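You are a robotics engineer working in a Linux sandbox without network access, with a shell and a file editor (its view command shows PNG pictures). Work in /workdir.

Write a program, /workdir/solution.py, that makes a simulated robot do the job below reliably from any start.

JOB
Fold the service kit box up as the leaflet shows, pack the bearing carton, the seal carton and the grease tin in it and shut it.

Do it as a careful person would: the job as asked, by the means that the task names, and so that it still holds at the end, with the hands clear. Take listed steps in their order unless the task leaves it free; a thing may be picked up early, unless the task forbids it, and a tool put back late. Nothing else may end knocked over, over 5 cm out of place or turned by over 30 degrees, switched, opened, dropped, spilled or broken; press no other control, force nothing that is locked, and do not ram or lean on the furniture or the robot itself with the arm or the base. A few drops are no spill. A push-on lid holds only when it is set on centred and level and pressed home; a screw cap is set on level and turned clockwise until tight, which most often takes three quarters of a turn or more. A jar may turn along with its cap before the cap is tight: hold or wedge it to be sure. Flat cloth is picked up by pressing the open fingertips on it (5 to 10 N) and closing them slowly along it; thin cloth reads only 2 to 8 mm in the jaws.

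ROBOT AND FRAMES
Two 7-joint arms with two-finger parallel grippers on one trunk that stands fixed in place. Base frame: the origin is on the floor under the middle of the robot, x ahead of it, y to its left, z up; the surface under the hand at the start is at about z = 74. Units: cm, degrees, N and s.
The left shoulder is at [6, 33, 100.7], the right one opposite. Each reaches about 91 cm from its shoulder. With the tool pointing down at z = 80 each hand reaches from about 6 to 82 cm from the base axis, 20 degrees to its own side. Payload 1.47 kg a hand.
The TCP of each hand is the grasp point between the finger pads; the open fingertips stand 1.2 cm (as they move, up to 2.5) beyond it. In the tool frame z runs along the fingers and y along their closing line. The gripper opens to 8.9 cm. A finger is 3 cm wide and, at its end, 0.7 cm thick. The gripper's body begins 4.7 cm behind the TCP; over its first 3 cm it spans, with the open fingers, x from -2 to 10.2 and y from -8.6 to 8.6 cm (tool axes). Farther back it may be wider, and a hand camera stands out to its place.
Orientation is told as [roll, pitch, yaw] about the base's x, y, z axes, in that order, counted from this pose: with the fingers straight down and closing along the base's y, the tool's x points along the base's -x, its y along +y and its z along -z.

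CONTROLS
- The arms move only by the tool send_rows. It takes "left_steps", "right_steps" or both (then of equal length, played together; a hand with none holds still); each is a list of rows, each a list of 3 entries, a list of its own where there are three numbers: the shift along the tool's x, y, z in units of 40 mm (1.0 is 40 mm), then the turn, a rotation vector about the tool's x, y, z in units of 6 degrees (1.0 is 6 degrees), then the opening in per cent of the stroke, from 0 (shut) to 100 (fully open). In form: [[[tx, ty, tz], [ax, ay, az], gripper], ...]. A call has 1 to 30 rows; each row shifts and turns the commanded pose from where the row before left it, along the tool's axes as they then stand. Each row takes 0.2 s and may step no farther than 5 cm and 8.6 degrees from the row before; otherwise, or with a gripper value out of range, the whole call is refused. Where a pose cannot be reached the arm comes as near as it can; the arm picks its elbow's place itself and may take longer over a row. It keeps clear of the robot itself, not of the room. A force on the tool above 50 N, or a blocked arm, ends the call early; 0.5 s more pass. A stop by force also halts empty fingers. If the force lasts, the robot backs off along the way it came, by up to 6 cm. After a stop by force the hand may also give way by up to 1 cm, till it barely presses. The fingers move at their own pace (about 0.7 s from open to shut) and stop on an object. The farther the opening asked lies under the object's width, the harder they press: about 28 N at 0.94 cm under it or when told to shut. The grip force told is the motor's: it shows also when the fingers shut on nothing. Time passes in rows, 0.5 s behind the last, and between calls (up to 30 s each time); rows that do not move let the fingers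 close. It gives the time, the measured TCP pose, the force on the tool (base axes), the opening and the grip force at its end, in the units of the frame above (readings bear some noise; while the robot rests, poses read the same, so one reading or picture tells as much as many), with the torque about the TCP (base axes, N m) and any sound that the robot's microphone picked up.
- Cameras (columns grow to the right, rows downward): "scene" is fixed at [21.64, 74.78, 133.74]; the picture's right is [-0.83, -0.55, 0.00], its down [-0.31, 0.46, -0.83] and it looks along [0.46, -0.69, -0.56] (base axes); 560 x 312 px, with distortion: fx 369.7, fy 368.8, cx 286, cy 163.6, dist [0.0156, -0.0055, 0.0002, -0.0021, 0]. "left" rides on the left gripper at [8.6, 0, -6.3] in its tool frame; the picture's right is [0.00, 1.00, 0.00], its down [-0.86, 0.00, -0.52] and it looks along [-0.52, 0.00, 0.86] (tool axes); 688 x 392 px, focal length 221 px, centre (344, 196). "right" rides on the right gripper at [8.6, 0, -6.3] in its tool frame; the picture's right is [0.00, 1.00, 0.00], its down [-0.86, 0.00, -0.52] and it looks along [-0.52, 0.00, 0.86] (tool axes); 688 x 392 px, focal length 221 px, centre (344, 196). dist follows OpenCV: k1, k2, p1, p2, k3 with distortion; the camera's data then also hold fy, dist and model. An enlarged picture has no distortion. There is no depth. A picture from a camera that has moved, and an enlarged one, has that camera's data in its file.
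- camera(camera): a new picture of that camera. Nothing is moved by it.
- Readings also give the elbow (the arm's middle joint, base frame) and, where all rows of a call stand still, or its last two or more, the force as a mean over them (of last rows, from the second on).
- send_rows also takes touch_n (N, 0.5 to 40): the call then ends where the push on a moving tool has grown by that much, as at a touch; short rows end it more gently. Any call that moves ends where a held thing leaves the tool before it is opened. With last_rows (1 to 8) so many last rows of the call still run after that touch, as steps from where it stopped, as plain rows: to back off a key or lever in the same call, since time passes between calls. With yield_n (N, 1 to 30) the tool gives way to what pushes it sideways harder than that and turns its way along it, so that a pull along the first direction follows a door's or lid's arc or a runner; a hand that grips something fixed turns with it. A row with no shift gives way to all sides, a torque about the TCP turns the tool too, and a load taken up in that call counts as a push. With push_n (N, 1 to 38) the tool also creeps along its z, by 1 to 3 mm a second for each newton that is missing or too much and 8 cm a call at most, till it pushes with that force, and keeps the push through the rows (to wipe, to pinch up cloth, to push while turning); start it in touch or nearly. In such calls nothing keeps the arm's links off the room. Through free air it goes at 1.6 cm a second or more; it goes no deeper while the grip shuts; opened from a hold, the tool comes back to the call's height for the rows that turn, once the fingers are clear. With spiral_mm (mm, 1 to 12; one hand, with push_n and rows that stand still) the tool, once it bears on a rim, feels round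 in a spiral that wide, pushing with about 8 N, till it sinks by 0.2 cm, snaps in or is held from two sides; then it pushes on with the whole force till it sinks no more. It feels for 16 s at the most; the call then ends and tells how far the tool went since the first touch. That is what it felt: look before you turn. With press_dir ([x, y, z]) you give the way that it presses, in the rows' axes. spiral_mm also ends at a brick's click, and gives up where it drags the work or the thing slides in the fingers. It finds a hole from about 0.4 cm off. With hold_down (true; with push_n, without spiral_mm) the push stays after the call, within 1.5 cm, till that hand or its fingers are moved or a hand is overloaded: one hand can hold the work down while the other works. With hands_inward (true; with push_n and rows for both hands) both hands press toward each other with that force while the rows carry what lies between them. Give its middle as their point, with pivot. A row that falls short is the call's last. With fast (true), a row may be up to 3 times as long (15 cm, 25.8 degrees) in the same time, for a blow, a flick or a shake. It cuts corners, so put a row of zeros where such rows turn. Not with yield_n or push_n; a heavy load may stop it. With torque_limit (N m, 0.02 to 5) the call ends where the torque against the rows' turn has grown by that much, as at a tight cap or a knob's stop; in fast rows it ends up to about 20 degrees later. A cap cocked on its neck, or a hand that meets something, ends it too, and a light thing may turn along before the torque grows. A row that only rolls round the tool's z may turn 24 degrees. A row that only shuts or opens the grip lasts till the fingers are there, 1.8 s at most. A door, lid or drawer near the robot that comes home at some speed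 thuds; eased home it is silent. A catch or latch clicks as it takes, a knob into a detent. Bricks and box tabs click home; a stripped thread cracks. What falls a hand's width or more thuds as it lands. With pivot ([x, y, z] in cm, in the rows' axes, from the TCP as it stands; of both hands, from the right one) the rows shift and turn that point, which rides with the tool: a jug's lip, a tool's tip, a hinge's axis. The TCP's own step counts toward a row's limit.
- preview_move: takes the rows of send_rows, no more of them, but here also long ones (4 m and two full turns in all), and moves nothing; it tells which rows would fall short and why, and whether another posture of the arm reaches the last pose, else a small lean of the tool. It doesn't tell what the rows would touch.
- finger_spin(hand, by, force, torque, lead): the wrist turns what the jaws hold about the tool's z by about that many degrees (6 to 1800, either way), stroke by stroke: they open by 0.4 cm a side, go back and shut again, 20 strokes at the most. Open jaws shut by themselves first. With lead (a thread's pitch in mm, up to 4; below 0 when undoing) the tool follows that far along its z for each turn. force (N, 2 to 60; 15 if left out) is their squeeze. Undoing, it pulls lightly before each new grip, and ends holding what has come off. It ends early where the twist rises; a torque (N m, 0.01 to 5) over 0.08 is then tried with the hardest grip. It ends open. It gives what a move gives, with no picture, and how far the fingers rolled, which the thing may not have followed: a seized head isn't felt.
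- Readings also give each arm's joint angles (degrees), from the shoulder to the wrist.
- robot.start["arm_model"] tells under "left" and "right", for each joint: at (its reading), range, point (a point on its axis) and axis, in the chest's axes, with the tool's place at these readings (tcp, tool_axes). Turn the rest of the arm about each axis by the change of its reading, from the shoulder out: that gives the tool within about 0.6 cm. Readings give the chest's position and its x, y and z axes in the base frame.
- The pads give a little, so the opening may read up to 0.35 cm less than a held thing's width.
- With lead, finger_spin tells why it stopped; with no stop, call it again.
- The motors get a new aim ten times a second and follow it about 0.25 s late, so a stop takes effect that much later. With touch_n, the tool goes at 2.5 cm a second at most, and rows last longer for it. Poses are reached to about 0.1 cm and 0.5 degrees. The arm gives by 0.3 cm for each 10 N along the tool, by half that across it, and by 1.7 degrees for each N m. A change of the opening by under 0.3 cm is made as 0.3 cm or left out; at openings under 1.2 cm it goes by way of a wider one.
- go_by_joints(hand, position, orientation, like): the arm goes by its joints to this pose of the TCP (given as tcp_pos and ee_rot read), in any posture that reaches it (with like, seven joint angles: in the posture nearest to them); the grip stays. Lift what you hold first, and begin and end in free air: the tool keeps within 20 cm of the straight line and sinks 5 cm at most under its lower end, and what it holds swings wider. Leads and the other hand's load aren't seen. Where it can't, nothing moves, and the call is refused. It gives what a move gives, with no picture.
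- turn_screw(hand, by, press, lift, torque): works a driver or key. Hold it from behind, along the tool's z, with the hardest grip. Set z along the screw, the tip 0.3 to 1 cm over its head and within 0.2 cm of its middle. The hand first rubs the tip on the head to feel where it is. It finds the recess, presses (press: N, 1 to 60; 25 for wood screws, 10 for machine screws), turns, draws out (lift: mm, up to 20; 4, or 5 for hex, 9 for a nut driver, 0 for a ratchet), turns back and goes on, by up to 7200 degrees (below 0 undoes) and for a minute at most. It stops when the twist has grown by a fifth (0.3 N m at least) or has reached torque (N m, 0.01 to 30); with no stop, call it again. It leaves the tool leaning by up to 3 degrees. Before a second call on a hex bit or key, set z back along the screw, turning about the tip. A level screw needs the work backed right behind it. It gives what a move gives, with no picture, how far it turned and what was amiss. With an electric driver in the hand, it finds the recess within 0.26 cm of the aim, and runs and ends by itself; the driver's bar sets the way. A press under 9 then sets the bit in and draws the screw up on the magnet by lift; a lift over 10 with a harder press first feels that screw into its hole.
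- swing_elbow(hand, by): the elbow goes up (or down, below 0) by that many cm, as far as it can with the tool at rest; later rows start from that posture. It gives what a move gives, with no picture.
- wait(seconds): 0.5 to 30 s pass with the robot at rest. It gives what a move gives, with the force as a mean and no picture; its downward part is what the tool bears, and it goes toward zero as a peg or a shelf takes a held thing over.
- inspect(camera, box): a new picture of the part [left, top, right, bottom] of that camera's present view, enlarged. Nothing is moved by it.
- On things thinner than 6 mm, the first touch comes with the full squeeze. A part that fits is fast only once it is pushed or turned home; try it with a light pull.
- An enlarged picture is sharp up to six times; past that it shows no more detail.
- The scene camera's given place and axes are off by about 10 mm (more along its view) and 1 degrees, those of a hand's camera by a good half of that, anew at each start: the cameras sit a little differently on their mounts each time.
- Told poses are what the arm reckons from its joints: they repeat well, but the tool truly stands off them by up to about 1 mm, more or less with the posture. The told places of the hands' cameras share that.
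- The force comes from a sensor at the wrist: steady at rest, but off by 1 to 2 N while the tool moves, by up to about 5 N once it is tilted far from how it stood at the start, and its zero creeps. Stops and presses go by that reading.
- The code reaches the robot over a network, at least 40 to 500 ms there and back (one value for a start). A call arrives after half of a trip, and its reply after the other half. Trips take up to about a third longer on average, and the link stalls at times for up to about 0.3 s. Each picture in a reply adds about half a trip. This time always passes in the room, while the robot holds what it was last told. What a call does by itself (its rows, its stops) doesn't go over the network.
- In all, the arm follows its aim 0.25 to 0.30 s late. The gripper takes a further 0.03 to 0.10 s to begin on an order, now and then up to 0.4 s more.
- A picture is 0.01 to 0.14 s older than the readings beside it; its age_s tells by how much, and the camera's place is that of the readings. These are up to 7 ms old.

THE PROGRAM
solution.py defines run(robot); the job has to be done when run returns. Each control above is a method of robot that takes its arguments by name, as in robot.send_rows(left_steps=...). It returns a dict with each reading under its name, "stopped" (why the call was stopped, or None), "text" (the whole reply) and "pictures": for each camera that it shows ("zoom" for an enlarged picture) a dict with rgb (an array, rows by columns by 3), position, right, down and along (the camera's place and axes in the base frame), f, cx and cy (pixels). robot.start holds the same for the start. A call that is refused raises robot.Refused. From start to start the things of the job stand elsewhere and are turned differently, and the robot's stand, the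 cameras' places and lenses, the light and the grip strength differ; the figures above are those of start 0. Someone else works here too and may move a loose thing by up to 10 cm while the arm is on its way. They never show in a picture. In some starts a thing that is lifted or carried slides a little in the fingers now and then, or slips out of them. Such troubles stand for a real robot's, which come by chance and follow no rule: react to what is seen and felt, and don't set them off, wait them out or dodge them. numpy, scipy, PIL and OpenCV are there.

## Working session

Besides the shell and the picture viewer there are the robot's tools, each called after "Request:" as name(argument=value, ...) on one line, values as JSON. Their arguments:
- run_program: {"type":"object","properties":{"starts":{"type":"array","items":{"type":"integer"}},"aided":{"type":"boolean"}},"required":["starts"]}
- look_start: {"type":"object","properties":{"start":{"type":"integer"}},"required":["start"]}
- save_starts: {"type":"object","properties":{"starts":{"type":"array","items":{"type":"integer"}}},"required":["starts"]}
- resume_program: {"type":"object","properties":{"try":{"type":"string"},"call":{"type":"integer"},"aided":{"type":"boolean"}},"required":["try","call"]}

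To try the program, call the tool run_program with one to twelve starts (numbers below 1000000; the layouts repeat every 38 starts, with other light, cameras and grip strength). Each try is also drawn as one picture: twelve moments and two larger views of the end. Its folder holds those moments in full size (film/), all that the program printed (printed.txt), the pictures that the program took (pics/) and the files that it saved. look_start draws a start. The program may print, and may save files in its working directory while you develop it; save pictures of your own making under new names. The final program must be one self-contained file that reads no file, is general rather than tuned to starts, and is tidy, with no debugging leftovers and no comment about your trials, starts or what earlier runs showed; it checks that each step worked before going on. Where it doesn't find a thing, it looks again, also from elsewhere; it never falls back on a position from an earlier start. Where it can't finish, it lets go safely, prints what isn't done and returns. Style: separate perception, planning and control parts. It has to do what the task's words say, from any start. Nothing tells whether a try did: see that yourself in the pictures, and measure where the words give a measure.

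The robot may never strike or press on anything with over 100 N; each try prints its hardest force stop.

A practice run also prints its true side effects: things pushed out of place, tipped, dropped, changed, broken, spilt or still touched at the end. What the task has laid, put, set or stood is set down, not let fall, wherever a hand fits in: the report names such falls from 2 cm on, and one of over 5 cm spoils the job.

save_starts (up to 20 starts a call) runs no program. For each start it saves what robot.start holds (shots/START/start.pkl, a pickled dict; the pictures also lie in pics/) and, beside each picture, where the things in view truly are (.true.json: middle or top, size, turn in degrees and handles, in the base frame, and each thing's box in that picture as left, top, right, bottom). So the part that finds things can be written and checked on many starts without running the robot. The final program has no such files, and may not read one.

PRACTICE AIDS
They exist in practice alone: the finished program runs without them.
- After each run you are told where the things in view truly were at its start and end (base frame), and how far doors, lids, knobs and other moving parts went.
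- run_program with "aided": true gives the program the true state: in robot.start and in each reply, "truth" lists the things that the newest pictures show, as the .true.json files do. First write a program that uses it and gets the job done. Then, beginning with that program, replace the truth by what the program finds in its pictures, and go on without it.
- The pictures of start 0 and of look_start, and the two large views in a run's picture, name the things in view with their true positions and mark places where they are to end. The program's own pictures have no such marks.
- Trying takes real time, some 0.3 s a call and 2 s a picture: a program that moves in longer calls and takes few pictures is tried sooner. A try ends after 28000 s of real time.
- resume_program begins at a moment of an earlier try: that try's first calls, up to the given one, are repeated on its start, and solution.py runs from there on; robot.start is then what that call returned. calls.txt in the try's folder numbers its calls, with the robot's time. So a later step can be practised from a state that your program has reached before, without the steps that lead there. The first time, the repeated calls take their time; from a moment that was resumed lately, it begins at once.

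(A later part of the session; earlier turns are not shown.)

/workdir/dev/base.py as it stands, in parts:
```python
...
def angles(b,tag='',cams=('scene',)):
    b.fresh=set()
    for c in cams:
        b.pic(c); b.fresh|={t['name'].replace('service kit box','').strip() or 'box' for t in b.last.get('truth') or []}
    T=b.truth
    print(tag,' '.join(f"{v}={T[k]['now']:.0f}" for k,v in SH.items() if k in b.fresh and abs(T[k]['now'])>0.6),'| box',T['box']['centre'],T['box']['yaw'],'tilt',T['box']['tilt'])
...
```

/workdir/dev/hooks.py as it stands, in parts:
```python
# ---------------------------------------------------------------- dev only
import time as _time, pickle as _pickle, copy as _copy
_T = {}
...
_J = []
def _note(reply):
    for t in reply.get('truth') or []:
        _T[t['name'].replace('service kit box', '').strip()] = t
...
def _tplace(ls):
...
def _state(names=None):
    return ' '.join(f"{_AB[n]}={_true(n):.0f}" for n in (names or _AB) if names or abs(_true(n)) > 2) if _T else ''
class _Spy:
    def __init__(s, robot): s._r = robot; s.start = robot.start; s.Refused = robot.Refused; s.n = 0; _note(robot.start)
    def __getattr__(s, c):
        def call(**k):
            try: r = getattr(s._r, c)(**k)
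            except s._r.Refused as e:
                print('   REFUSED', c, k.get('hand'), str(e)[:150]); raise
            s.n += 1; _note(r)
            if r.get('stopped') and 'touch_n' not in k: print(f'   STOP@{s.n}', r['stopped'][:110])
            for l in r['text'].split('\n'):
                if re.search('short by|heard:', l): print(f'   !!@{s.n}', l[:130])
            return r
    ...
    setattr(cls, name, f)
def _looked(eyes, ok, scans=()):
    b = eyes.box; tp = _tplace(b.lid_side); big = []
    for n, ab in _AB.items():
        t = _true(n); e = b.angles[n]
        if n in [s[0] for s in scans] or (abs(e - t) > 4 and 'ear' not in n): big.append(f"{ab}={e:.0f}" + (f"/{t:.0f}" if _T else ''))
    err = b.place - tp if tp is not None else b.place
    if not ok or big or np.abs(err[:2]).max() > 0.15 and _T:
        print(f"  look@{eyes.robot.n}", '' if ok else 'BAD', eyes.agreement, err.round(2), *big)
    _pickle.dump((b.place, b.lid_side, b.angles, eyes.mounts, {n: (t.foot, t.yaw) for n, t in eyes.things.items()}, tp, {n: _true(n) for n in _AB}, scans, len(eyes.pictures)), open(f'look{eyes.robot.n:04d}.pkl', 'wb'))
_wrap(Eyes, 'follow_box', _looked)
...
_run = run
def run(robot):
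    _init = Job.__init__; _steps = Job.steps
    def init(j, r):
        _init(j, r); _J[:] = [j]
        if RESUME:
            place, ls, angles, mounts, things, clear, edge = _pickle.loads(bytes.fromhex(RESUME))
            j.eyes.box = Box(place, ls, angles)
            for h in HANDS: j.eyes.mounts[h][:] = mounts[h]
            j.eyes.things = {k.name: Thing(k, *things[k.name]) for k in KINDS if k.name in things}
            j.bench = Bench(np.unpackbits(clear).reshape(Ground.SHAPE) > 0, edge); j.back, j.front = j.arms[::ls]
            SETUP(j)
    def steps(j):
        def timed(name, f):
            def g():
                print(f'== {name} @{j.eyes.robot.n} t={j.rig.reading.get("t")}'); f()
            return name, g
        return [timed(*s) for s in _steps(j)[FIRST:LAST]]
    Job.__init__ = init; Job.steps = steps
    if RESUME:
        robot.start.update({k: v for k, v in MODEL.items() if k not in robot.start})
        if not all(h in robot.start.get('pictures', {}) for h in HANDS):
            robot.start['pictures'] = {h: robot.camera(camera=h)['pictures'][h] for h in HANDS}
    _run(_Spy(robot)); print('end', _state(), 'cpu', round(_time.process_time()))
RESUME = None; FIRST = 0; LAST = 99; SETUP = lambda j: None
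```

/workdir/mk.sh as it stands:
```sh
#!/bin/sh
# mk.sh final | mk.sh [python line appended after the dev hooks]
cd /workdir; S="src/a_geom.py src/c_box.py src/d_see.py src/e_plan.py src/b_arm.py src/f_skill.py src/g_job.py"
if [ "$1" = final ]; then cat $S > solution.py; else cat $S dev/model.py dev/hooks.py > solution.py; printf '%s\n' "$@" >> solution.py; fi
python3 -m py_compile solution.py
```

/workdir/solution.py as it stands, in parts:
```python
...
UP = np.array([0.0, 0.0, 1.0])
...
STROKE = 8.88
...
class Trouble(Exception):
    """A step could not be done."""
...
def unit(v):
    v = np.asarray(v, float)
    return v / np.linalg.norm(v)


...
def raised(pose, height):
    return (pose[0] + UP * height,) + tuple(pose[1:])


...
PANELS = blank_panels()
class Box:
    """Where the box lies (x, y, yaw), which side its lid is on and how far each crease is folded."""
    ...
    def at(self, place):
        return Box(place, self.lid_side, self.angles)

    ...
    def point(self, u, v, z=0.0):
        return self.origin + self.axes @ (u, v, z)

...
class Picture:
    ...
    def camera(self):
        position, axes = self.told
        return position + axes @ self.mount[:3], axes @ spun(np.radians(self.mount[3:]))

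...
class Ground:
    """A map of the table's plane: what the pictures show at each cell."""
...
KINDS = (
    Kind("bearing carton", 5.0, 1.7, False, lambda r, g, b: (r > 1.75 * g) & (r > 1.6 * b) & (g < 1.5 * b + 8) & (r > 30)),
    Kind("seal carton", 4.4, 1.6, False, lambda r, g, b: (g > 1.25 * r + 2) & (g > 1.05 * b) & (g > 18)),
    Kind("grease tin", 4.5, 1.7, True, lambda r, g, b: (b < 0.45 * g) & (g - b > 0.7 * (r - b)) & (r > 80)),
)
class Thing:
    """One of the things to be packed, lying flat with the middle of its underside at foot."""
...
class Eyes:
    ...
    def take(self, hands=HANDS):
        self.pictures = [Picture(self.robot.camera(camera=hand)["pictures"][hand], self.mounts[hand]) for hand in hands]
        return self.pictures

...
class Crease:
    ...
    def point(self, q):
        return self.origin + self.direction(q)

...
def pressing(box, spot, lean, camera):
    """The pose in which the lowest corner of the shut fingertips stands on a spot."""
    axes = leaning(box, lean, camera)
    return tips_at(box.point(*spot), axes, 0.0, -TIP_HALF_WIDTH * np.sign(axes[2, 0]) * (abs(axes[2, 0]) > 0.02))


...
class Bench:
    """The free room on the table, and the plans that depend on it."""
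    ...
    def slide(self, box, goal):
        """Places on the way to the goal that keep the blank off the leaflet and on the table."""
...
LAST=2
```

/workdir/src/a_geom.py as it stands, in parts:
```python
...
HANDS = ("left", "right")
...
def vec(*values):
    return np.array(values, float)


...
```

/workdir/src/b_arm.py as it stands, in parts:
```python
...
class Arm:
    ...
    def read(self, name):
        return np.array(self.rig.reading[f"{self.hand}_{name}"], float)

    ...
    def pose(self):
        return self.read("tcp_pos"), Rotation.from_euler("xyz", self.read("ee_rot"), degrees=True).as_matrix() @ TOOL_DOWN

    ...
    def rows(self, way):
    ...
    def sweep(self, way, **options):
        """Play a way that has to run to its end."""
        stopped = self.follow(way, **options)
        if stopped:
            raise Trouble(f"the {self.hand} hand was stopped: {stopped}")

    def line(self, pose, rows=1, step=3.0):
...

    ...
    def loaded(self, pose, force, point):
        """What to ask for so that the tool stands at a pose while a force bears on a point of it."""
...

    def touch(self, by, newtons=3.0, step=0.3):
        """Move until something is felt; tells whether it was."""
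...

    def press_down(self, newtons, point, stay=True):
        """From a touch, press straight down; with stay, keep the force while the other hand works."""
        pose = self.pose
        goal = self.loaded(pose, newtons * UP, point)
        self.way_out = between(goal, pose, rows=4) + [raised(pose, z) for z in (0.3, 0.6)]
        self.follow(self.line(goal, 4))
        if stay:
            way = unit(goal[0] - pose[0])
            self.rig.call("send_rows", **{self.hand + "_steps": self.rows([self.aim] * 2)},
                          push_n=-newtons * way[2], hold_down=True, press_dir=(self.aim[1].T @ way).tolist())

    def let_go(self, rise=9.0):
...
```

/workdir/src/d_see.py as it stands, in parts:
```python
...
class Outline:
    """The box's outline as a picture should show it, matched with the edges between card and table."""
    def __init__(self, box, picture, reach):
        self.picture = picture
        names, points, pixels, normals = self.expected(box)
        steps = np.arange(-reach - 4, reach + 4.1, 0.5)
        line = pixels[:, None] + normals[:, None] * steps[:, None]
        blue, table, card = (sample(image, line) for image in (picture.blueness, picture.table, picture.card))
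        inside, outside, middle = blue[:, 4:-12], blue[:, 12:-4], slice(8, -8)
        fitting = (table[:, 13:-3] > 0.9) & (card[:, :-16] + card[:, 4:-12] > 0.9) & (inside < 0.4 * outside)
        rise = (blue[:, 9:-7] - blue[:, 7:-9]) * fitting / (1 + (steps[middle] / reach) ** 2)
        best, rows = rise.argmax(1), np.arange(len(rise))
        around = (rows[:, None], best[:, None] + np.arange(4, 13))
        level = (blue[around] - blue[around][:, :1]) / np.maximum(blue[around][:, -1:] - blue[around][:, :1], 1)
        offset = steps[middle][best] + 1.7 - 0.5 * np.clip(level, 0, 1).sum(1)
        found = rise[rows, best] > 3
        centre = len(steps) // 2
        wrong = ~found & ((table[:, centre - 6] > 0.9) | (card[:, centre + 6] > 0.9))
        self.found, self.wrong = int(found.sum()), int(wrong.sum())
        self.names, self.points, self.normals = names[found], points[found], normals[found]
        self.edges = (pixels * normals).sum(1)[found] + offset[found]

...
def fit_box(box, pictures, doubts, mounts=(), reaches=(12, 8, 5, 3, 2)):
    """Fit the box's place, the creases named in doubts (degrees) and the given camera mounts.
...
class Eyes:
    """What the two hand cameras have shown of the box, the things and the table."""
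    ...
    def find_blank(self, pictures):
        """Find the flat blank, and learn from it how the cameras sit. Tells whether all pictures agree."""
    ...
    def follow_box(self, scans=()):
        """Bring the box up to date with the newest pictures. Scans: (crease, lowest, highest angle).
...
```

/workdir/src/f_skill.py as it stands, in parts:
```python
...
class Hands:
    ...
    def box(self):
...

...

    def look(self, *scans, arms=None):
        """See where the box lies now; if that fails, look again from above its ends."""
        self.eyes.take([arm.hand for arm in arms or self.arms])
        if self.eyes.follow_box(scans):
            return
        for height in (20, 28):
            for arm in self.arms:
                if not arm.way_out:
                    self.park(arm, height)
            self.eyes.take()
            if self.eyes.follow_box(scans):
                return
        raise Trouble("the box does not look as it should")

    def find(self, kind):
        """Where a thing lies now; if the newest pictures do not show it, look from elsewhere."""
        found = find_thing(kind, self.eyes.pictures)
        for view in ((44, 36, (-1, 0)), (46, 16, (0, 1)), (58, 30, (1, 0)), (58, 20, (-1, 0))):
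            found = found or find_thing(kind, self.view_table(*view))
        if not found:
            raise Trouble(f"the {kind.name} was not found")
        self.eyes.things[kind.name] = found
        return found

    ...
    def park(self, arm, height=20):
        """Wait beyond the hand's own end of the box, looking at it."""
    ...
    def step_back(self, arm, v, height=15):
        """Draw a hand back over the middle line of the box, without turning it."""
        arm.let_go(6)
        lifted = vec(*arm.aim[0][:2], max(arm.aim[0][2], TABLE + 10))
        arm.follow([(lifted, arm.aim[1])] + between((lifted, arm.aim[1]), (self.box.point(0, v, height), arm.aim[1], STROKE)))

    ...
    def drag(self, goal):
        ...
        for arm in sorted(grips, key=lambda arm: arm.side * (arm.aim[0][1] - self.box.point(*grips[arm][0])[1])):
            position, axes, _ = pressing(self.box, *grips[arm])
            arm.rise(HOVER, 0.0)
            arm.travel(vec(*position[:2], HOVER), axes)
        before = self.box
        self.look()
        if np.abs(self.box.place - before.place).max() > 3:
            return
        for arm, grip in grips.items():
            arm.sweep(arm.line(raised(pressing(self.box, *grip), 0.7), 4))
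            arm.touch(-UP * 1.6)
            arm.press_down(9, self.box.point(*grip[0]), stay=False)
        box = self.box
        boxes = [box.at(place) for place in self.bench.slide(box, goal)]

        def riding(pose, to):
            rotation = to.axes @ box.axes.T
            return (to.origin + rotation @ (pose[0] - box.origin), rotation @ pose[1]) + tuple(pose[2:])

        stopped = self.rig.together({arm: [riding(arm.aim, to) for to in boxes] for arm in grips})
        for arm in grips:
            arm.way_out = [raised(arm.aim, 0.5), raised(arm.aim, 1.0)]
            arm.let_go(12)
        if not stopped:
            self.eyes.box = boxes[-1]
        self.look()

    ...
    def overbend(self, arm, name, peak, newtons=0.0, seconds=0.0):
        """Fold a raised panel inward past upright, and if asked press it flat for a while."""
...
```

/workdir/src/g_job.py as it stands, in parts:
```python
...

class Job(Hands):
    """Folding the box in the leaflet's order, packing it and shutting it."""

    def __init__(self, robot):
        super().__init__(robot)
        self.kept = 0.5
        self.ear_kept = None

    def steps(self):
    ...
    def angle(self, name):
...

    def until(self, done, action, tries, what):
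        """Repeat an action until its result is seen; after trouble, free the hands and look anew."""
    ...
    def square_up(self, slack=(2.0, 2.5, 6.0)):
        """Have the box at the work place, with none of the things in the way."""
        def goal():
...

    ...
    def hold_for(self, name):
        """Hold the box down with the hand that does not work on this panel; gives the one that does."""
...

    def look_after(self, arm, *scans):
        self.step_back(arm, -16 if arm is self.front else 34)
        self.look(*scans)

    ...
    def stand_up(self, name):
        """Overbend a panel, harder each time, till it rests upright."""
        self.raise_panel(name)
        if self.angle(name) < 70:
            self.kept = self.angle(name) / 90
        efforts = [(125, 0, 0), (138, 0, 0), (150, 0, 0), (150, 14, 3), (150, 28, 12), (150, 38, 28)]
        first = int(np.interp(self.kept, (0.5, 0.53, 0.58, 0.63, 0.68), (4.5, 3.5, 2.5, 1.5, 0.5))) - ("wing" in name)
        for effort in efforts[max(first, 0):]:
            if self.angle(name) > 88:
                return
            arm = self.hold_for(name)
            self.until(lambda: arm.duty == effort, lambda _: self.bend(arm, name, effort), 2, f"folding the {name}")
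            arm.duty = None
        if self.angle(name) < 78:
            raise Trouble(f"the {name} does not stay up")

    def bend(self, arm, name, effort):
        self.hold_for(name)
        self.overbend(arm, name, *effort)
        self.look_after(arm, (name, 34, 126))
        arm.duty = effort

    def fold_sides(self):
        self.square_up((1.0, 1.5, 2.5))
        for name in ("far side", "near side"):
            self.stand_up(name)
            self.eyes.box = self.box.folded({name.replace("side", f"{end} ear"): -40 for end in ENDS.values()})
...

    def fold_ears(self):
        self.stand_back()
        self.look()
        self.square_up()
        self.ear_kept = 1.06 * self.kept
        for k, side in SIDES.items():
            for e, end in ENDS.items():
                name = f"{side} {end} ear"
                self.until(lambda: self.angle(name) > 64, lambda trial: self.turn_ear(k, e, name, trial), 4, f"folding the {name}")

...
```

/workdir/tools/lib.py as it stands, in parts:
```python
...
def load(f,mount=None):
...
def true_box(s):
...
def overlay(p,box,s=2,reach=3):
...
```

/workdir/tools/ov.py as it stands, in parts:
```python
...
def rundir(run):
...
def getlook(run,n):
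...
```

```bash
cd /workdir && sed -i 's/+ 1.7 - 0.5 \* np.clip/+ 1.9 - 0.5 * np.clip/' src/d_see.py && cat > /tmp/t5.py <<'EOF'
exec(open('/workdir/tools/ov.py').read().split("if __name__")[0])
M={'left':vec(-0.58,0.09,0.12,-0.13,-0.09,-0.52),'right':vec(-0.3,-0.09,-0.37,-0.05,0.09,0.3)}
for n,prev,sc in ((22,22,()),(33,33,()),(107,107,()),(137,107,(('far side',-2,42),)),(154,147,(('far side',2,74),)),(166,154,(('far side',34,126),)),(166,154,(('far side',34,126),('far front ear',-56,8),('far back ear',-56,8))),(177,154,(('far side',34,126),('far front ear',-56,8),('far back ear',-56,8)))):
    b,t,P,_=getlook(59,n); b0=getlook(59,prev)[0]
    for p,h in zip(P,HANDS): p.mount=M[h]
    e=Eyes.__new__(Eyes); e.box=b0; e.pictures=P if n in (22,33,137) else P[1:]
    t0=time.time(); ok=e.follow_box(sc)
    print(n,ok,e.agreement,(e.box.place-t.place).round(2),[(round(e.box.angles[s[0]]),round(t.angles[s[0]])) for s in sc],round(time.time()-t0,1))
EOF
python3 /tmp/t5.py; grep -n "def drag" -A28 dev/prim*.py | head -60
```

```text
22 True (283, 9) [-0.02 -0.04 -0.22] [] 0.1
33 True (296, 3) [-0.   -0.03 -0.11] [] 0.1
107 True (161, 10) [ 0.05  0.02 -0.15] [] 0.1
137 True (394, 18) [ 0.06  0.04 -0.06] [(17, 14)] 0.2
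154 True (138, 10) [0.01 0.03 0.02] [(41, 42)] 0.1
166 True (123, 25) [0.   0.01 0.05] [(97, 96)] 0.2
166 True (149, 12) [0.02 0.02 0.09] [(98, 96), (-44, -45), (-44, -45)] 0.4
177 True (151, 11) [-0.01  0.04 -0.18] [(98, 97), (-44, -45), (-44, -45)] 0.4
```

```bash
cd /workdir && python3 - <<'EOF'
p='src/f_skill.py'; s=open(p).read()
a=s.index('    def look(self'); b=s.index('    def find(self')
s=s[:a]+'''    def look(self, *scans):
        """See with the free hands where the box lies now; if that fails, look again from above its ends."""
        free = [arm for arm in self.arms if not arm.way_out]
        for height in (None, 20, 28):
            for arm in free if height else ():
                self.park(arm, height)
            self.eyes.take([arm.hand for arm in free])
            if self.eyes.follow_box(scans):
                return
        raise Trouble("the box does not look as it should")

'''+s[b:]
s=s.replace("(self.box.point(0, v, height), arm.aim[1], STROKE)))","(self.box.point(0, v, height), arm.aim[1], 0.0)))")
s=s.replace('''        for arm, grip in grips.items():
            arm.sweep(arm.line(raised(pressing(self.box, *grip), 0.7), 4))
            arm.touch(-UP * 1.6)
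            arm.press_down(9, self.box.point(*grip[0]), stay=False)
        box = self.box
        boxes = [box.at(place) for place in self.bench.slide(box, goal)]
''','''        box = self.box
        for arm, grip in grips.items():
            arm.sweep(arm.line(raised(pressing(box, *grip), 0.7), 4))
            arm.touch(-UP * 1.6)
        pressed = {arm: arm.loaded(arm.pose, 9 * UP, box.point(*grip[0])) for arm, grip in grips.items()}
        boxes = [box] * 2 + [box.at(place) for place in self.bench.slide(box, goal)]
''')
s=s.replace("[riding(arm.aim, to) for to in boxes]","[riding(pressed[arm], to) for to in boxes]")
open(p,'w').write(s)

p='src/b_arm.py'; s=open(p).read()
s=s.replace('''    def press_down(self, newtons, point, stay=True):
        """From a touch, press straight down; with stay, keep the force while the other hand works."""''','''    def press_down(self, newtons, point):
        """From a touch, press straight down and keep the force while the other hand works."""''')
s=s.replace('''        if stay:
            way = unit(goal[0] - pose[0])
            self.rig.call("send_rows", **{self.hand + "_steps": self.rows([self.aim] * 2)},
                          push_n=-newtons * way[2], hold_down=True, press_dir=(self.aim[1].T @ way).tolist())
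''','''        way = unit(goal[0] - pose[0])
        self.rig.call("send_rows", **{self.hand + "_steps": self.rows([self.aim] * 2)},
                      push_n=-newtons * way[2], hold_down=True, press_dir=(self.aim[1].T @ way).tolist())
''')
open(p,'w').write(s)

p='src/g_job.py'; s=open(p).read()
s=s.replace("self.step_back(arm, -16 if arm is self.front else 34)","self.step_back(arm, -11 if arm is self.front else 32)")
a=s.index('        efforts = [(125'); b=s.index('    def fold_ears')
s=s[:a]+'''        first = int(np.interp(self.kept, (0.5, 0.53, 0.58, 0.63, 0.68), (4.5, 3.5, 2.5, 1.5, 0.5))) - ("wing" in name)
        efforts = list(EFFORTS[max(first, 0):])
        ears = [(ear, -56, 8) for ear, panel in PANELS.items() if panel.parent == name]

        def bend(_):
            arm = self.hold_for(name)
            self.overbend(arm, name, *efforts[0])
            efforts.pop(0)
            self.look_after(arm, (name, 34, 126), *ears)

        self.until(lambda: self.angle(name) > 88 or not efforts, bend, len(efforts) + 2, f"folding the {name}")
        if self.angle(name) < 78:
            raise Trouble(f"the {name} does not stay up")

    def fold_sides(self):
        self.square_up((1.0, 1.5, 2.5))
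        for name in ("far side", "near side"):
            self.stand_up(name)

'''+s[b:]
s=s.replace('''class Job(Hands):''','''EFFORTS = (125, 0, 0), (138, 0, 0), (150, 0, 0), (150, 14, 3), (150, 28, 12), (150, 38, 28)


class Job(Hands):''')
open(p,'w').write(s)

p='dev/hooks.py'; s=open(p).read()
s=s.replace("s.n = 0; _note(robot.start)","s.n = N0; s.m = 0; s.log = open('log.txt', 'w'); _note(robot.start)")
s=s.replace("            s.n += 1; _note(r)\n","""            s.n += 1; _note(r); s.m += c == 'camera'
            if c != 'camera':
                hs = [h for h in HANDS if h + '_steps' in k or k.get('hand') == h]
                s.log.write(f"{s.n} t={r.get('t')} {c} {[(h, len(k.get(h + '_steps', ()))) for h in hs]} {[(a, b) for a, b in k.items() if a in ('touch_n', 'push_n', 'seconds')]} {(r.get('stopped') or '')[:70]}\\n"
                            + ''.join(f"      {h[0]} p={r.get(h + '_tcp_pos')} r={r.get(h + '_ee_rot')} F={r.get(h + '_contact_force')} w={r.get(h + '_width')}\\n" for h in HANDS)
                            + (f"      {_tplace(_J[0].box.lid_side).round(2)} {_state()}\\n" if _T and _J and _J[0].box else '')); s.log.flush()
""")
s=s.replace("scans, len(eyes.pictures)), open","scans, len(eyes.pictures), eyes.robot.m, _dump()), open")
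s=s.replace("def _looked(","""def _dump():
    j = _J[0]; b = j.box
    return dict(place=b.place, ls=b.lid_side, angles=b.angles, mounts=j.eyes.mounts, things={n: (t.foot, t.yaw) for n, t in j.eyes.things.items()}, clear=_zlib.compress(np.packbits(j.eyes.clear).tobytes()), edge=j.eyes.edge,
                arms={a.hand: (a.aim, a.opening, a.way_out, a.duty) for a in j.arms}, job={k: v for k, v in vars(j).items() if isinstance(v, (int, float, bool, np.floating))})
def _looked(""")
s=s.replace("copy as _copy","copy as _copy, zlib as _zlib")
a=s.index("            place, ls, angles, mounts, things, clear, edge = _pickle"); b=s.index("            SETUP(j)")
s=s[:a]+"""            d = _pickle.loads(bytes.fromhex(RESUME)); ls = d['ls']
            j.eyes.box = Box(d['place'], ls, d['angles'])
            for h in HANDS: j.eyes.mounts[h][:] = d['mounts'][h]
            j.eyes.things = {k.name: Thing(k, *d['things'][k.name]) for k in KINDS if k.name in d['things']}
            j.eyes.clear = np.unpackbits(np.frombuffer(_zlib.decompress(d['clear']), np.uint8)).reshape(Ground.SHAPE) > 0; j.eyes.edge = d['edge']
            j.bench = Bench(j.eyes.clear, j.eyes.edge); j.back, j.front = j.arms[::ls]
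            for a in j.arms: a.aim, a.opening, a.way_out, a.duty = d['arms'][a.hand]
            vars(j).update(d['job'])
"""+s[b:]
s=s.replace("RESUME = None; FIRST = 0;","RESUME = None; N0 = 0; FIRST = 0;")
s=s.replace("""            robot.start['pictures'] = {h: robot.camera(camera=h)['pictures'][h] for h in HANDS}
    _run(_Spy(robot));""","""            robot.start['pictures'] = {h: dict(position=(0, 0, 0), right=(1, 0, 0), down=(0, 1, 0), along=(0, 0, 1), f=221, cx=344, cy=196, rgb=np.zeros((392, 688, 3))) for h in HANDS}
    _run(_Spy(robot));""")
open(p,'w').write(s)
EOF
cat > tools/res.py <<'EOF'
# res.py run look FIRST LAST [more lines]: build solution.py to resume at that look
import sys,glob,pickle,subprocess
run,n=sys.argv[1],int(sys.argv[2])
d=f'/workdir/runs/{run}' if '_' in run else glob.glob(f'/workdir/runs/{int(run):03d}_*')[0]
st=pickle.load(open(f'{d}/look{n:04d}.pkl','rb'))[10]
subprocess.run(['/workdir/mk.sh',f"RESUME='{pickle.dumps(st).hex()}'; N0={n}; FIRST={sys.argv[3]}; LAST={sys.argv[4]}",*sys.argv[5:]],check=True); print(d.split('/')[-1],n)
EOF
cat dev/model.py | cut -c1-300; ./mk.sh "LAST=3"
```

```text
MODEL={'arm_model': {'left': {'at': [44.07, -17.2, -7.09, 119.02, -2.09, 77.98, -142.44], 'range': [[-175.0, 175.0], [-116.0, 118.0], [-175.0, 175.0], [-3.0, 181.0], [-175.0, 175.0], [-95.0, 178.0], [-175.0, 175.0]], 'point': [[6.0, 33.0, 0.0], [6.0, 33.0, 0.0], [-0.23, 39.03, 27.99], [3.8, 36.03, 2
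```

Request:
run_program(starts=[33,4], aided=true)

```text
start 33: the program ran to its end; ended at 501 s after 274 calls; force stops 0; side effects: none; picture: runs/060_start33/film.png
truly, at the start (base frame, cm): service kit box middle [53.2, -4.5, 74.1], turned -7.0 degrees; bearing carton middle [48.8, -34.0, 74.8], turned 114.0 degrees; service kit box inside top [53.3, -4.3, 74.3], turned -7.0 degrees; seal carton middle [58.8, -47.4, 74.8], turned 176.0 degrees; grease tin middle [73.7, 26.6, 74.9], turned 94.0 degrees; service kit box left back ear middle [43.5, 6.8, 74.1], turned to 0.0 degrees (shut 90.0, open 0.0); service kit box left lid wing middle [45.5, 16.5, 74.1], turned to 0.0 degrees (shut 90.0, open 0.0); service kit box left side middle [42.3, -3.1, 74.1], turned to 0.0 degrees (shut 90.0, open 0.0); service kit box back wall middle [54.4, 5.6, 74.1], turned to -0.0 degrees (shut 90.0, open 0.0); service kit box lid middle [55.6, 15.0, 74.1], turned to 0.0 degrees (shut 90.0, open 0.0); service kit box left front ear middle [41.1, -13.2, 74.1], turned to 0.0 degrees (shut 90.0, open 0.0); service kit box inner wall middle [51.5, -18.9, 74.1], turned to 0.0 degrees (shut 90.0, open 0.0); service kit box wall top middle [51.8, -16.7, 74.1], turned to 0.0 degrees (shut 90.0, open 0.0); service kit box front wall middle [52.1, -14.5, 74.1], turned to -0.0 degrees (shut 90.0, open 0.0); service kit box lid flap middle [56.6, 24.1, 74.1], turned to 0.0 degrees (shut 90.0, open 0.0); service kit box right lid wing middle [65.7, 14.1, 74.1], turned to 0.0 degrees (shut 90.0, open 0.0)
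truly, at the end (base frame, cm): service kit box middle [53.1, -5.3, 74.2], turned -2.0 degrees; bearing carton middle [48.8, -34.0, 74.8], turned 114.0 degrees; service kit box inside top [53.1, -5.1, 74.3], turned -2.0 degrees; seal carton middle [58.8, -47.4, 74.8], turned 176.0 degrees; grease tin middle [73.7, 26.6, 74.9], turned 94.0 degrees; service kit box lid middle [53.6, 14.4, 74.2], turned to -0.0 degrees (shut 90.0, open 0.0); service kit box inner wall middle [52.7, -19.8, 74.2], turned to -0.0 degrees (shut 90.0, open 0.0); service kit box wall top middle [52.7, -17.6, 74.2], turned to -0.0 degrees (shut 90.0, open 0.0); service kit box back wall middle [53.3, 4.8, 74.2], turned to -0.0 degrees (shut 90.0, open 0.0); service kit box front wall middle [52.8, -15.3, 74.2], turned to 0.3 degrees (shut 90.0, open 0.0); service kit box right back ear middle [60.2, 2.6, 76.0], turned to 84.0 degrees (shut 90.0, open 0.0); service kit box right front ear middle [59.6, -13.5, 76.0], turned to 84.6 degrees (shut 90.0, open 0.0); service kit box left front ear middle [46.1, -13.1, 76.0], turned to 84.0 degrees (shut 90.0, open 0.0); service kit box left back ear middle [46.3, 3.0, 76.0], turned to 84.0 degrees (shut 90.0, open 0.0); service kit box right lid wing middle [63.7, 14.4, 74.2], turned to 1.4 degrees (shut 90.0, open 0.0); service kit box left lid wing middle [43.5, 14.9, 74.2], turned to 1.4 degrees (shut 90.0, open 0.0)
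truly, parts that move: service kit box left back ear turns from 90 (shut) to 0 (open) degrees: 0 at the start, -78.9 to 161.6 on the way, 84 at the end; service kit box left lid wing turns from 90 (shut) to 0 (open) degrees: 0 at the start, 0 to 3 on the way, 1.4 at the end; service kit box left side turns from 90 (shut) to 0 (open) degrees: 0 at the start, 0 to 160.8 on the way, 90.8 at the end; service kit box back wall turns from 90 (shut) to 0 (open) degrees: -0 at the start, -0.1 to 12.8 on the way, -0 at the end; service kit box lid turns from 90 (shut) to 0 (open) degrees: 0 at the start, 0 to 1.1 on the way, -0 at the end; service kit box left front ear turns from 90 (shut) to 0 (open) degrees: 0 at the start, -78.9 to 161.4 on the way, 84 at the end; service kit box inner wall turns from 90 (shut) to 0 (open) degrees: 0 at the start, 0 to 0 on the way, -0 at the end; service kit box wall top turns from 90 (shut) to 0 (open) degrees: 0 at the start, 0 to 0 on the way, -0 at the end
== find the blank @0 t=0.0
survey [53.2 -4.5 -6.8] 1 [-0.03 -0.02 -0.12] edge 33.5 goal [53.  -5.5  0. ] [-0.7   0.09  0.23 -0.18  0.08 -0.47] [-0.24 -0.3  -0.36 -0.39  0.01  0.22] ('b', array([-0. ,  0.1])) ('s', array([0.5, 0.2])) ('g', array([-0. , -0.3]))
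== fold the sides up @14 t=23.7
drag@31  |  [53.  -5.4 -2.5]
drag@50  |  [52.8 -5.5 -1.9]
heave@75  |  
  look@84  (420, 9) [ 0.04 -0.02  0.19] fS=1/0
heave@116  | fS=8 fW=2 
  look@125  (414, 10) [ 0.05 -0.03 -0.01] fS=18/14
  look@134  (162, 9) [ 0.18 -0.06 -0.18]
lift@138 fS 6  | fS=41 
  look@140  (131, 6) [-0.   -0.04 -0.31] fS=41/41
overbend@148 fS 150 28 12  | fS=96 
  look@150  (147, 8) [ 0.   -0.02  0.05] fS=97/96 fFE=-45/-45 fBE=-45/-45
  look@156  (302, 31) [-0.15 -0.05 -0.06]
tip_over@169 nS 36  | nS=15 
  look@177  (414, 21) [-0.08 -0.01 -0.03] nS=15/15
lift@190 nS 5  | nS=42 
  look@192  (147, 8) [ 0.06 -0.04 -0.05] nS=42/42
overbend@200 nS 150 28 12  | nS=96 
  look@202  (156, 6) [-0.07 -0.02 -0.03] nS=99/96 nFE=-43/-45 nBE=-44/-45
== fold the ears in @202 t=359.1
fold_ear@221 1 -1 -55 161 60  | fS=83 nS=96 fFE=85 nFE=-45 fBE=-45 nBE=-45 
  look@226  (251, 39) [-0.02 -0.05 -0.03] fS=92/90
  ear fFE=84/85
fold_ear@237 1 1 -55 161 60  | fS=83 nS=96 fFE=85 nFE=-45 fBE=84 nBE=-45 
  look@242  (266, 51) [-0.01  0.05  0.03] fS=93/91
  ear fBE=88/84
fold_ear@253 -1 -1 -55 161 60  | fS=91 nS=83 fFE=85 nFE=84 fBE=84 nBE=-45 
  look@258  (236, 42) [-0.03 -0.06  0.03] nS=93/91
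  ear nFE=84/84
fold_ear@269 -1 1 -55 161 60  | fS=91 nS=83 fFE=85 nFE=84 fBE=84 nBE=84 
  look@274  (268, 44) [-0.    0.04  0.19] nS=93/91
  ear nBE=84/84
The box is folded, packed and shut.
end fS=91 nS=91 fFE=85 nFE=84 fBE=84 nBE=84 cpu 17

start 4: the program ran to its end; ended at 89 s after 36 calls; force stops 0; side effects: none; picture: runs/060_start4/film.png
truly, at the start (base frame, cm): service kit box middle [51.9, 21.7, 74.1], turned 178.0 degrees; bearing carton middle [73.1, -5.1, 74.8], turned -107.0 degrees; service kit box inside top [51.9, 21.5, 74.3], turned 178.0 degrees; seal carton middle [71.2, -20.7, 74.8], turned -147.0 degrees; grease tin middle [73.3, 5.9, 74.9], turned -154.0 degrees; service kit box lid flap middle [51.0, -7.0, 74.1], turned to 0.0 degrees (shut 90.0, open 0.0); service kit box right lid wing middle [41.1, 2.2, 74.1], turned to 0.0 degrees (shut 90.0, open 0.0); service kit box lid middle [51.3, 2.1, 74.1], turned to 0.0 degrees (shut 90.0, open 0.0); service kit box left lid wing middle [61.4, 1.5, 74.1], turned to 0.0 degrees (shut 90.0, open 0.0); service kit box right side middle [40.9, 22.1, 74.1], turned to 0.0 degrees (shut 90.0, open 0.0); service kit box right back ear middle [40.6, 12.1, 74.1], turned to 0.0 degrees (shut 90.0, open 0.0); service kit box back wall middle [51.6, 11.6, 74.1], turned to -0.0 degrees (shut 90.0, open 0.0); service kit box right front ear middle [41.3, 32.2, 74.1], turned to 0.0 degrees (shut 90.0, open 0.0); service kit box front wall middle [52.3, 31.8, 74.1], turned to -0.0 degrees (shut 90.0, open 0.0); service kit box left back ear middle [62.6, 11.3, 74.1], turned to 0.0 degrees (shut 90.0, open 0.0); service kit box wall top middle [52.4, 34.0, 74.1], turned to 0.0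 degrees (shut 90.0, open 0.0)
truly, at the end (base frame, cm): service kit box middle [51.9, 21.7, 74.1], turned 178.0 degrees; bearing carton middle [73.1, -5.1, 74.8], turned -107.0 degrees; service kit box inside top [51.9, 21.5, 74.3], turned 178.0 degrees; seal carton middle [71.2, -20.7, 74.8], turned -147.0 degrees; grease tin middle [73.3, 5.9, 74.9], turned -154.0 degrees; service kit box lid flap middle [51.0, -7.0, 74.1], turned to 0.0 degrees (shut 90.0, open 0.0); service kit box wall top middle [52.4, 34.0, 74.1], turned to 0.0 degrees (shut 90.0, open 0.0); service kit box front wall middle [52.3, 31.8, 74.1], turned to -0.0 degrees (shut 90.0, open 0.0); service kit box inner wall middle [52.4, 36.2, 74.1], turned to 0.0 degrees (shut 90.0, open 0.0); service kit box right front ear middle [41.3, 32.2, 74.1], turned to 0.0 degrees (shut 90.0, open 0.0); service kit box lid middle [51.3, 2.1, 74.1], turned to 0.0 degrees (shut 90.0, open 0.0); service kit box right lid wing middle [41.1, 2.2, 74.1], turned to 0.0 degrees (shut 90.0, open 0.0); service kit box right side middle [40.9, 22.1, 74.1], turned to 0.0 degrees (shut 90.0, open 0.0); service kit box left front ear middle [63.3, 31.5, 74.1], turned to 0.0 degrees (shut 90.0, open 0.0); service kit box left lid wing middle [61.4, 1.5, 74.1], turned to 0.0 degrees (shut 90.0, open 0.0); service kit box left side middle [63.0, 21.3, 74.1], turned to 0.0 degrees (shut 90.0, open 0.0)
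truly, parts that move: service kit box lid flap turns from 90 (shut) to 0 (open) degrees: 0 at the start, 0 to 0 on the way, 0 at the end; service kit box right lid wing turns from 90 (shut) to 0 (open) degrees: 0 at the start, 0 to 0 on the way, 0 at the end; service kit box lid turns from 90 (shut) to 0 (open) degrees: 0 at the start, 0 to 0 on the way, 0 at the end; service kit box left lid wing turns from 90 (shut) to 0 (open) degrees: 0 at the start, 0 to 0 on the way, 0 at the end; service kit box right side turns from 90 (shut) to 0 (open) degrees: 0 at the start, 0 to 0 on the way, 0 at the end; service kit box right back ear turns from 90 (shut) to 0 (open) degrees: 0 at the start, 0 to 0 on the way, 0 at the end; service kit box back wall turns from 90 (shut) to 0 (open) degrees: -0 at the start, -0 to -0 on the way, -0 at the end; service kit box right front ear turns from 90 (shut) to 0 (open) degrees: 0 at the start, 0 to 0 on the way, 0 at the end
== find the blank @0 t=0.0
Stopped: the blank was not found. Not done: find the blank; fold the sides up; fold the ears in.
end  cpu 10
```

```bash
cd /workdir && cat > /tmp/t6.py <<'EOF'
exec(open('/workdir/tools/ov.py').read().split("if __name__")[0])
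d=rundir(sys.argv[1]); fs=sorted(x for x in glob.glob(d+'/pics/*.png') if 'scene' not in x)[:6]
e=Eyes.__new__(Eyes); e.mounts={h:np.zeros(6) for h in HANDS}
P=[load(x,e.mounts['left' if 'left' in x else 'right']) for x in fs]
for Q in (P[:2],P):
    print(e.find_blank(Q),e.box.place,e.box.lid_side,fit_box(e.box,Q,{},reaches=(2,))[1:],e.mounts)
print([(o.found,o.wrong) for o in (Outline(e.box,p,2) for p in P)])
ims=[overlay(p,e.box,1) for p in P]
ms=[np.dstack([p.table*255,p.card*255,p.card*0]).astype(np.uint8) for p in P]
cv2.imwrite('/workdir/v/m.png',np.vstack([np.hstack(ims[:2]),np.hstack(ims[2:4]),np.hstack(ms[2:4])]))
EOF
python3 /tmp/t6.py 060_start4; grep -n -A3 "^7[0-6] \|^6[4-9] " runs/060_start33/log.txt | grep -v "^--" | cut -c1-150 | grep -v "^[0-9]*-      l"
```

```text
True [51.94354729 21.4691707  -1.78672148] -1 (304, 39) {'left': array([-0.45134188,  0.1169092 , -0.28345281,  0.09873132, -0.30226576,
       -0.50320027]), 'right': array([ 0.499031  , -0.16887175,  0.37905524,  0.01015823, -0.39397019,
        0.10303407])}
False [51.95944676 21.5074165  -2.05060447] -1 (704, 145) {'left': array([-0.18705021,  0.06744774, -0.25393679,  0.01367752, -0.56771295,
       -0.33399964]), 'right': array([ 0.61960063, -0.25306263,  0.09651038,  0.06057976, -0.6876771 ,
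        0.27273865])}
[(162, 18), (148, 12), (88, 10), (67, 27), (133, 0), (132, 52)]
185:64 t=104.6 send_rows [('right', 4)] [] 
187-      r p=[41.69, -5.12, 76.52] r=[-3.8, 0.0, 88.1] F=[-0.1, -0.6, 1.9] w=5.0
188-      [52.92 -5.36 -2.15] 
189:65 t=106.4 send_rows [('right', 2)] [] 
191-      r p=[41.82, -5.08, 76.54] r=[-3.8, -0.1, 88.1] F=[-0.1, -0.1, 0.0] w=5.0
192-      [52.92 -5.36 -2.15] 
193:66 t=107.4 send_rows [('right', 2)] [] 
195-      r p=[42.01, -5.03, 76.58] r=[-3.8, -0.1, 88.1] F=[0.1, 0.2, -0.1] w=5.0
196-      [52.92 -5.36 -2.15] 
197:67 t=108.5 send_rows [('right', 2)] [] 
199-      r p=[42.23, -5.09, 76.51] r=[-3.8, -0.1, 88.1] F=[0.0, 0.2, 0.1] w=5.0
200-      [52.92 -5.36 -2.15] 
201:68 t=109.5 send_rows [('right', 2)] [] 
203-      r p=[42.41, -5.0, 76.6] r=[-3.8, -0.1, 88.1] F=[-0.2, 0.8, 2.3] w=5.0
204-      [52.92 -5.36 -2.15] 
205:69 t=110.6 send_rows [('right', 2)] [] 
207-      r p=[42.51, -5.01, 76.69] r=[-3.7, 0.0, 88.2] F=[-3.0, -0.5, 6.5] w=5.08
208-      [52.92 -5.36 -2.15] 
209:70 t=112.2 send_rows [('right', 4)] [] 
211-      r p=[42.94, -5.1, 76.81] r=[-4.2, -0.1, 87.8] F=[-1.5, 0.6, 2.7] w=5.04
212-      [52.92 -5.36 -2.15] 
213:71 t=113.7 send_rows [('right', 4)] [] 
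215-      r p=[43.16, -5.09, 76.79] r=[-4.2, -0.1, 87.9] F=[-2.0, 0.7, 3.3] w=5.04
216-      [52.92 -5.36 -2.15] 
217:72 t=115.1 send_rows [('right', 4)] [] 
219-      r p=[43.57, -5.11, 76.8] r=[-4.2, -0.1, 87.8] F=[-1.8, 0.5, 3.1] w=5.04
220-      [52.92 -5.36 -2.15] 
221:73 t=116.5 send_rows [('right', 4)] [] 
223-      r p=[43.93, -5.15, 76.79] r=[-4.3, -0.1, 87.7] F=[-1.4, -0.4, 2.3] w=5.04
224-      [52.92 -5.36 -2.15] 
225:74 t=118.3 send_rows [('right', 6)] [] 
227-      r p=[44.23, -5.18, 77.2] r=[-4.5, -0.1, 87.8] F=[0.0, 0.3, -0.2] w=5.0
228-      [52.92 -5.36 -2.15] 
229:75 t=119.6 send_rows [('right', 3)] [] 
231-      r p=[41.72, -5.09, 79.2] r=[-4.7, -0.2, 87.8] F=[-0.1, 0.2, -0.1] w=5.0
232-      [52.92 -5.36 -2.15] 
233:76 t=122.0 send_rows [('right', 9)] [] 
235-      r p=[52.43, -21.49, 88.99] r=[-4.9, -0.2, 87.8] F=[0.0, 0.1, 0.2] w=0.0
236-      [52.92 -5.36 -2.15] 
```

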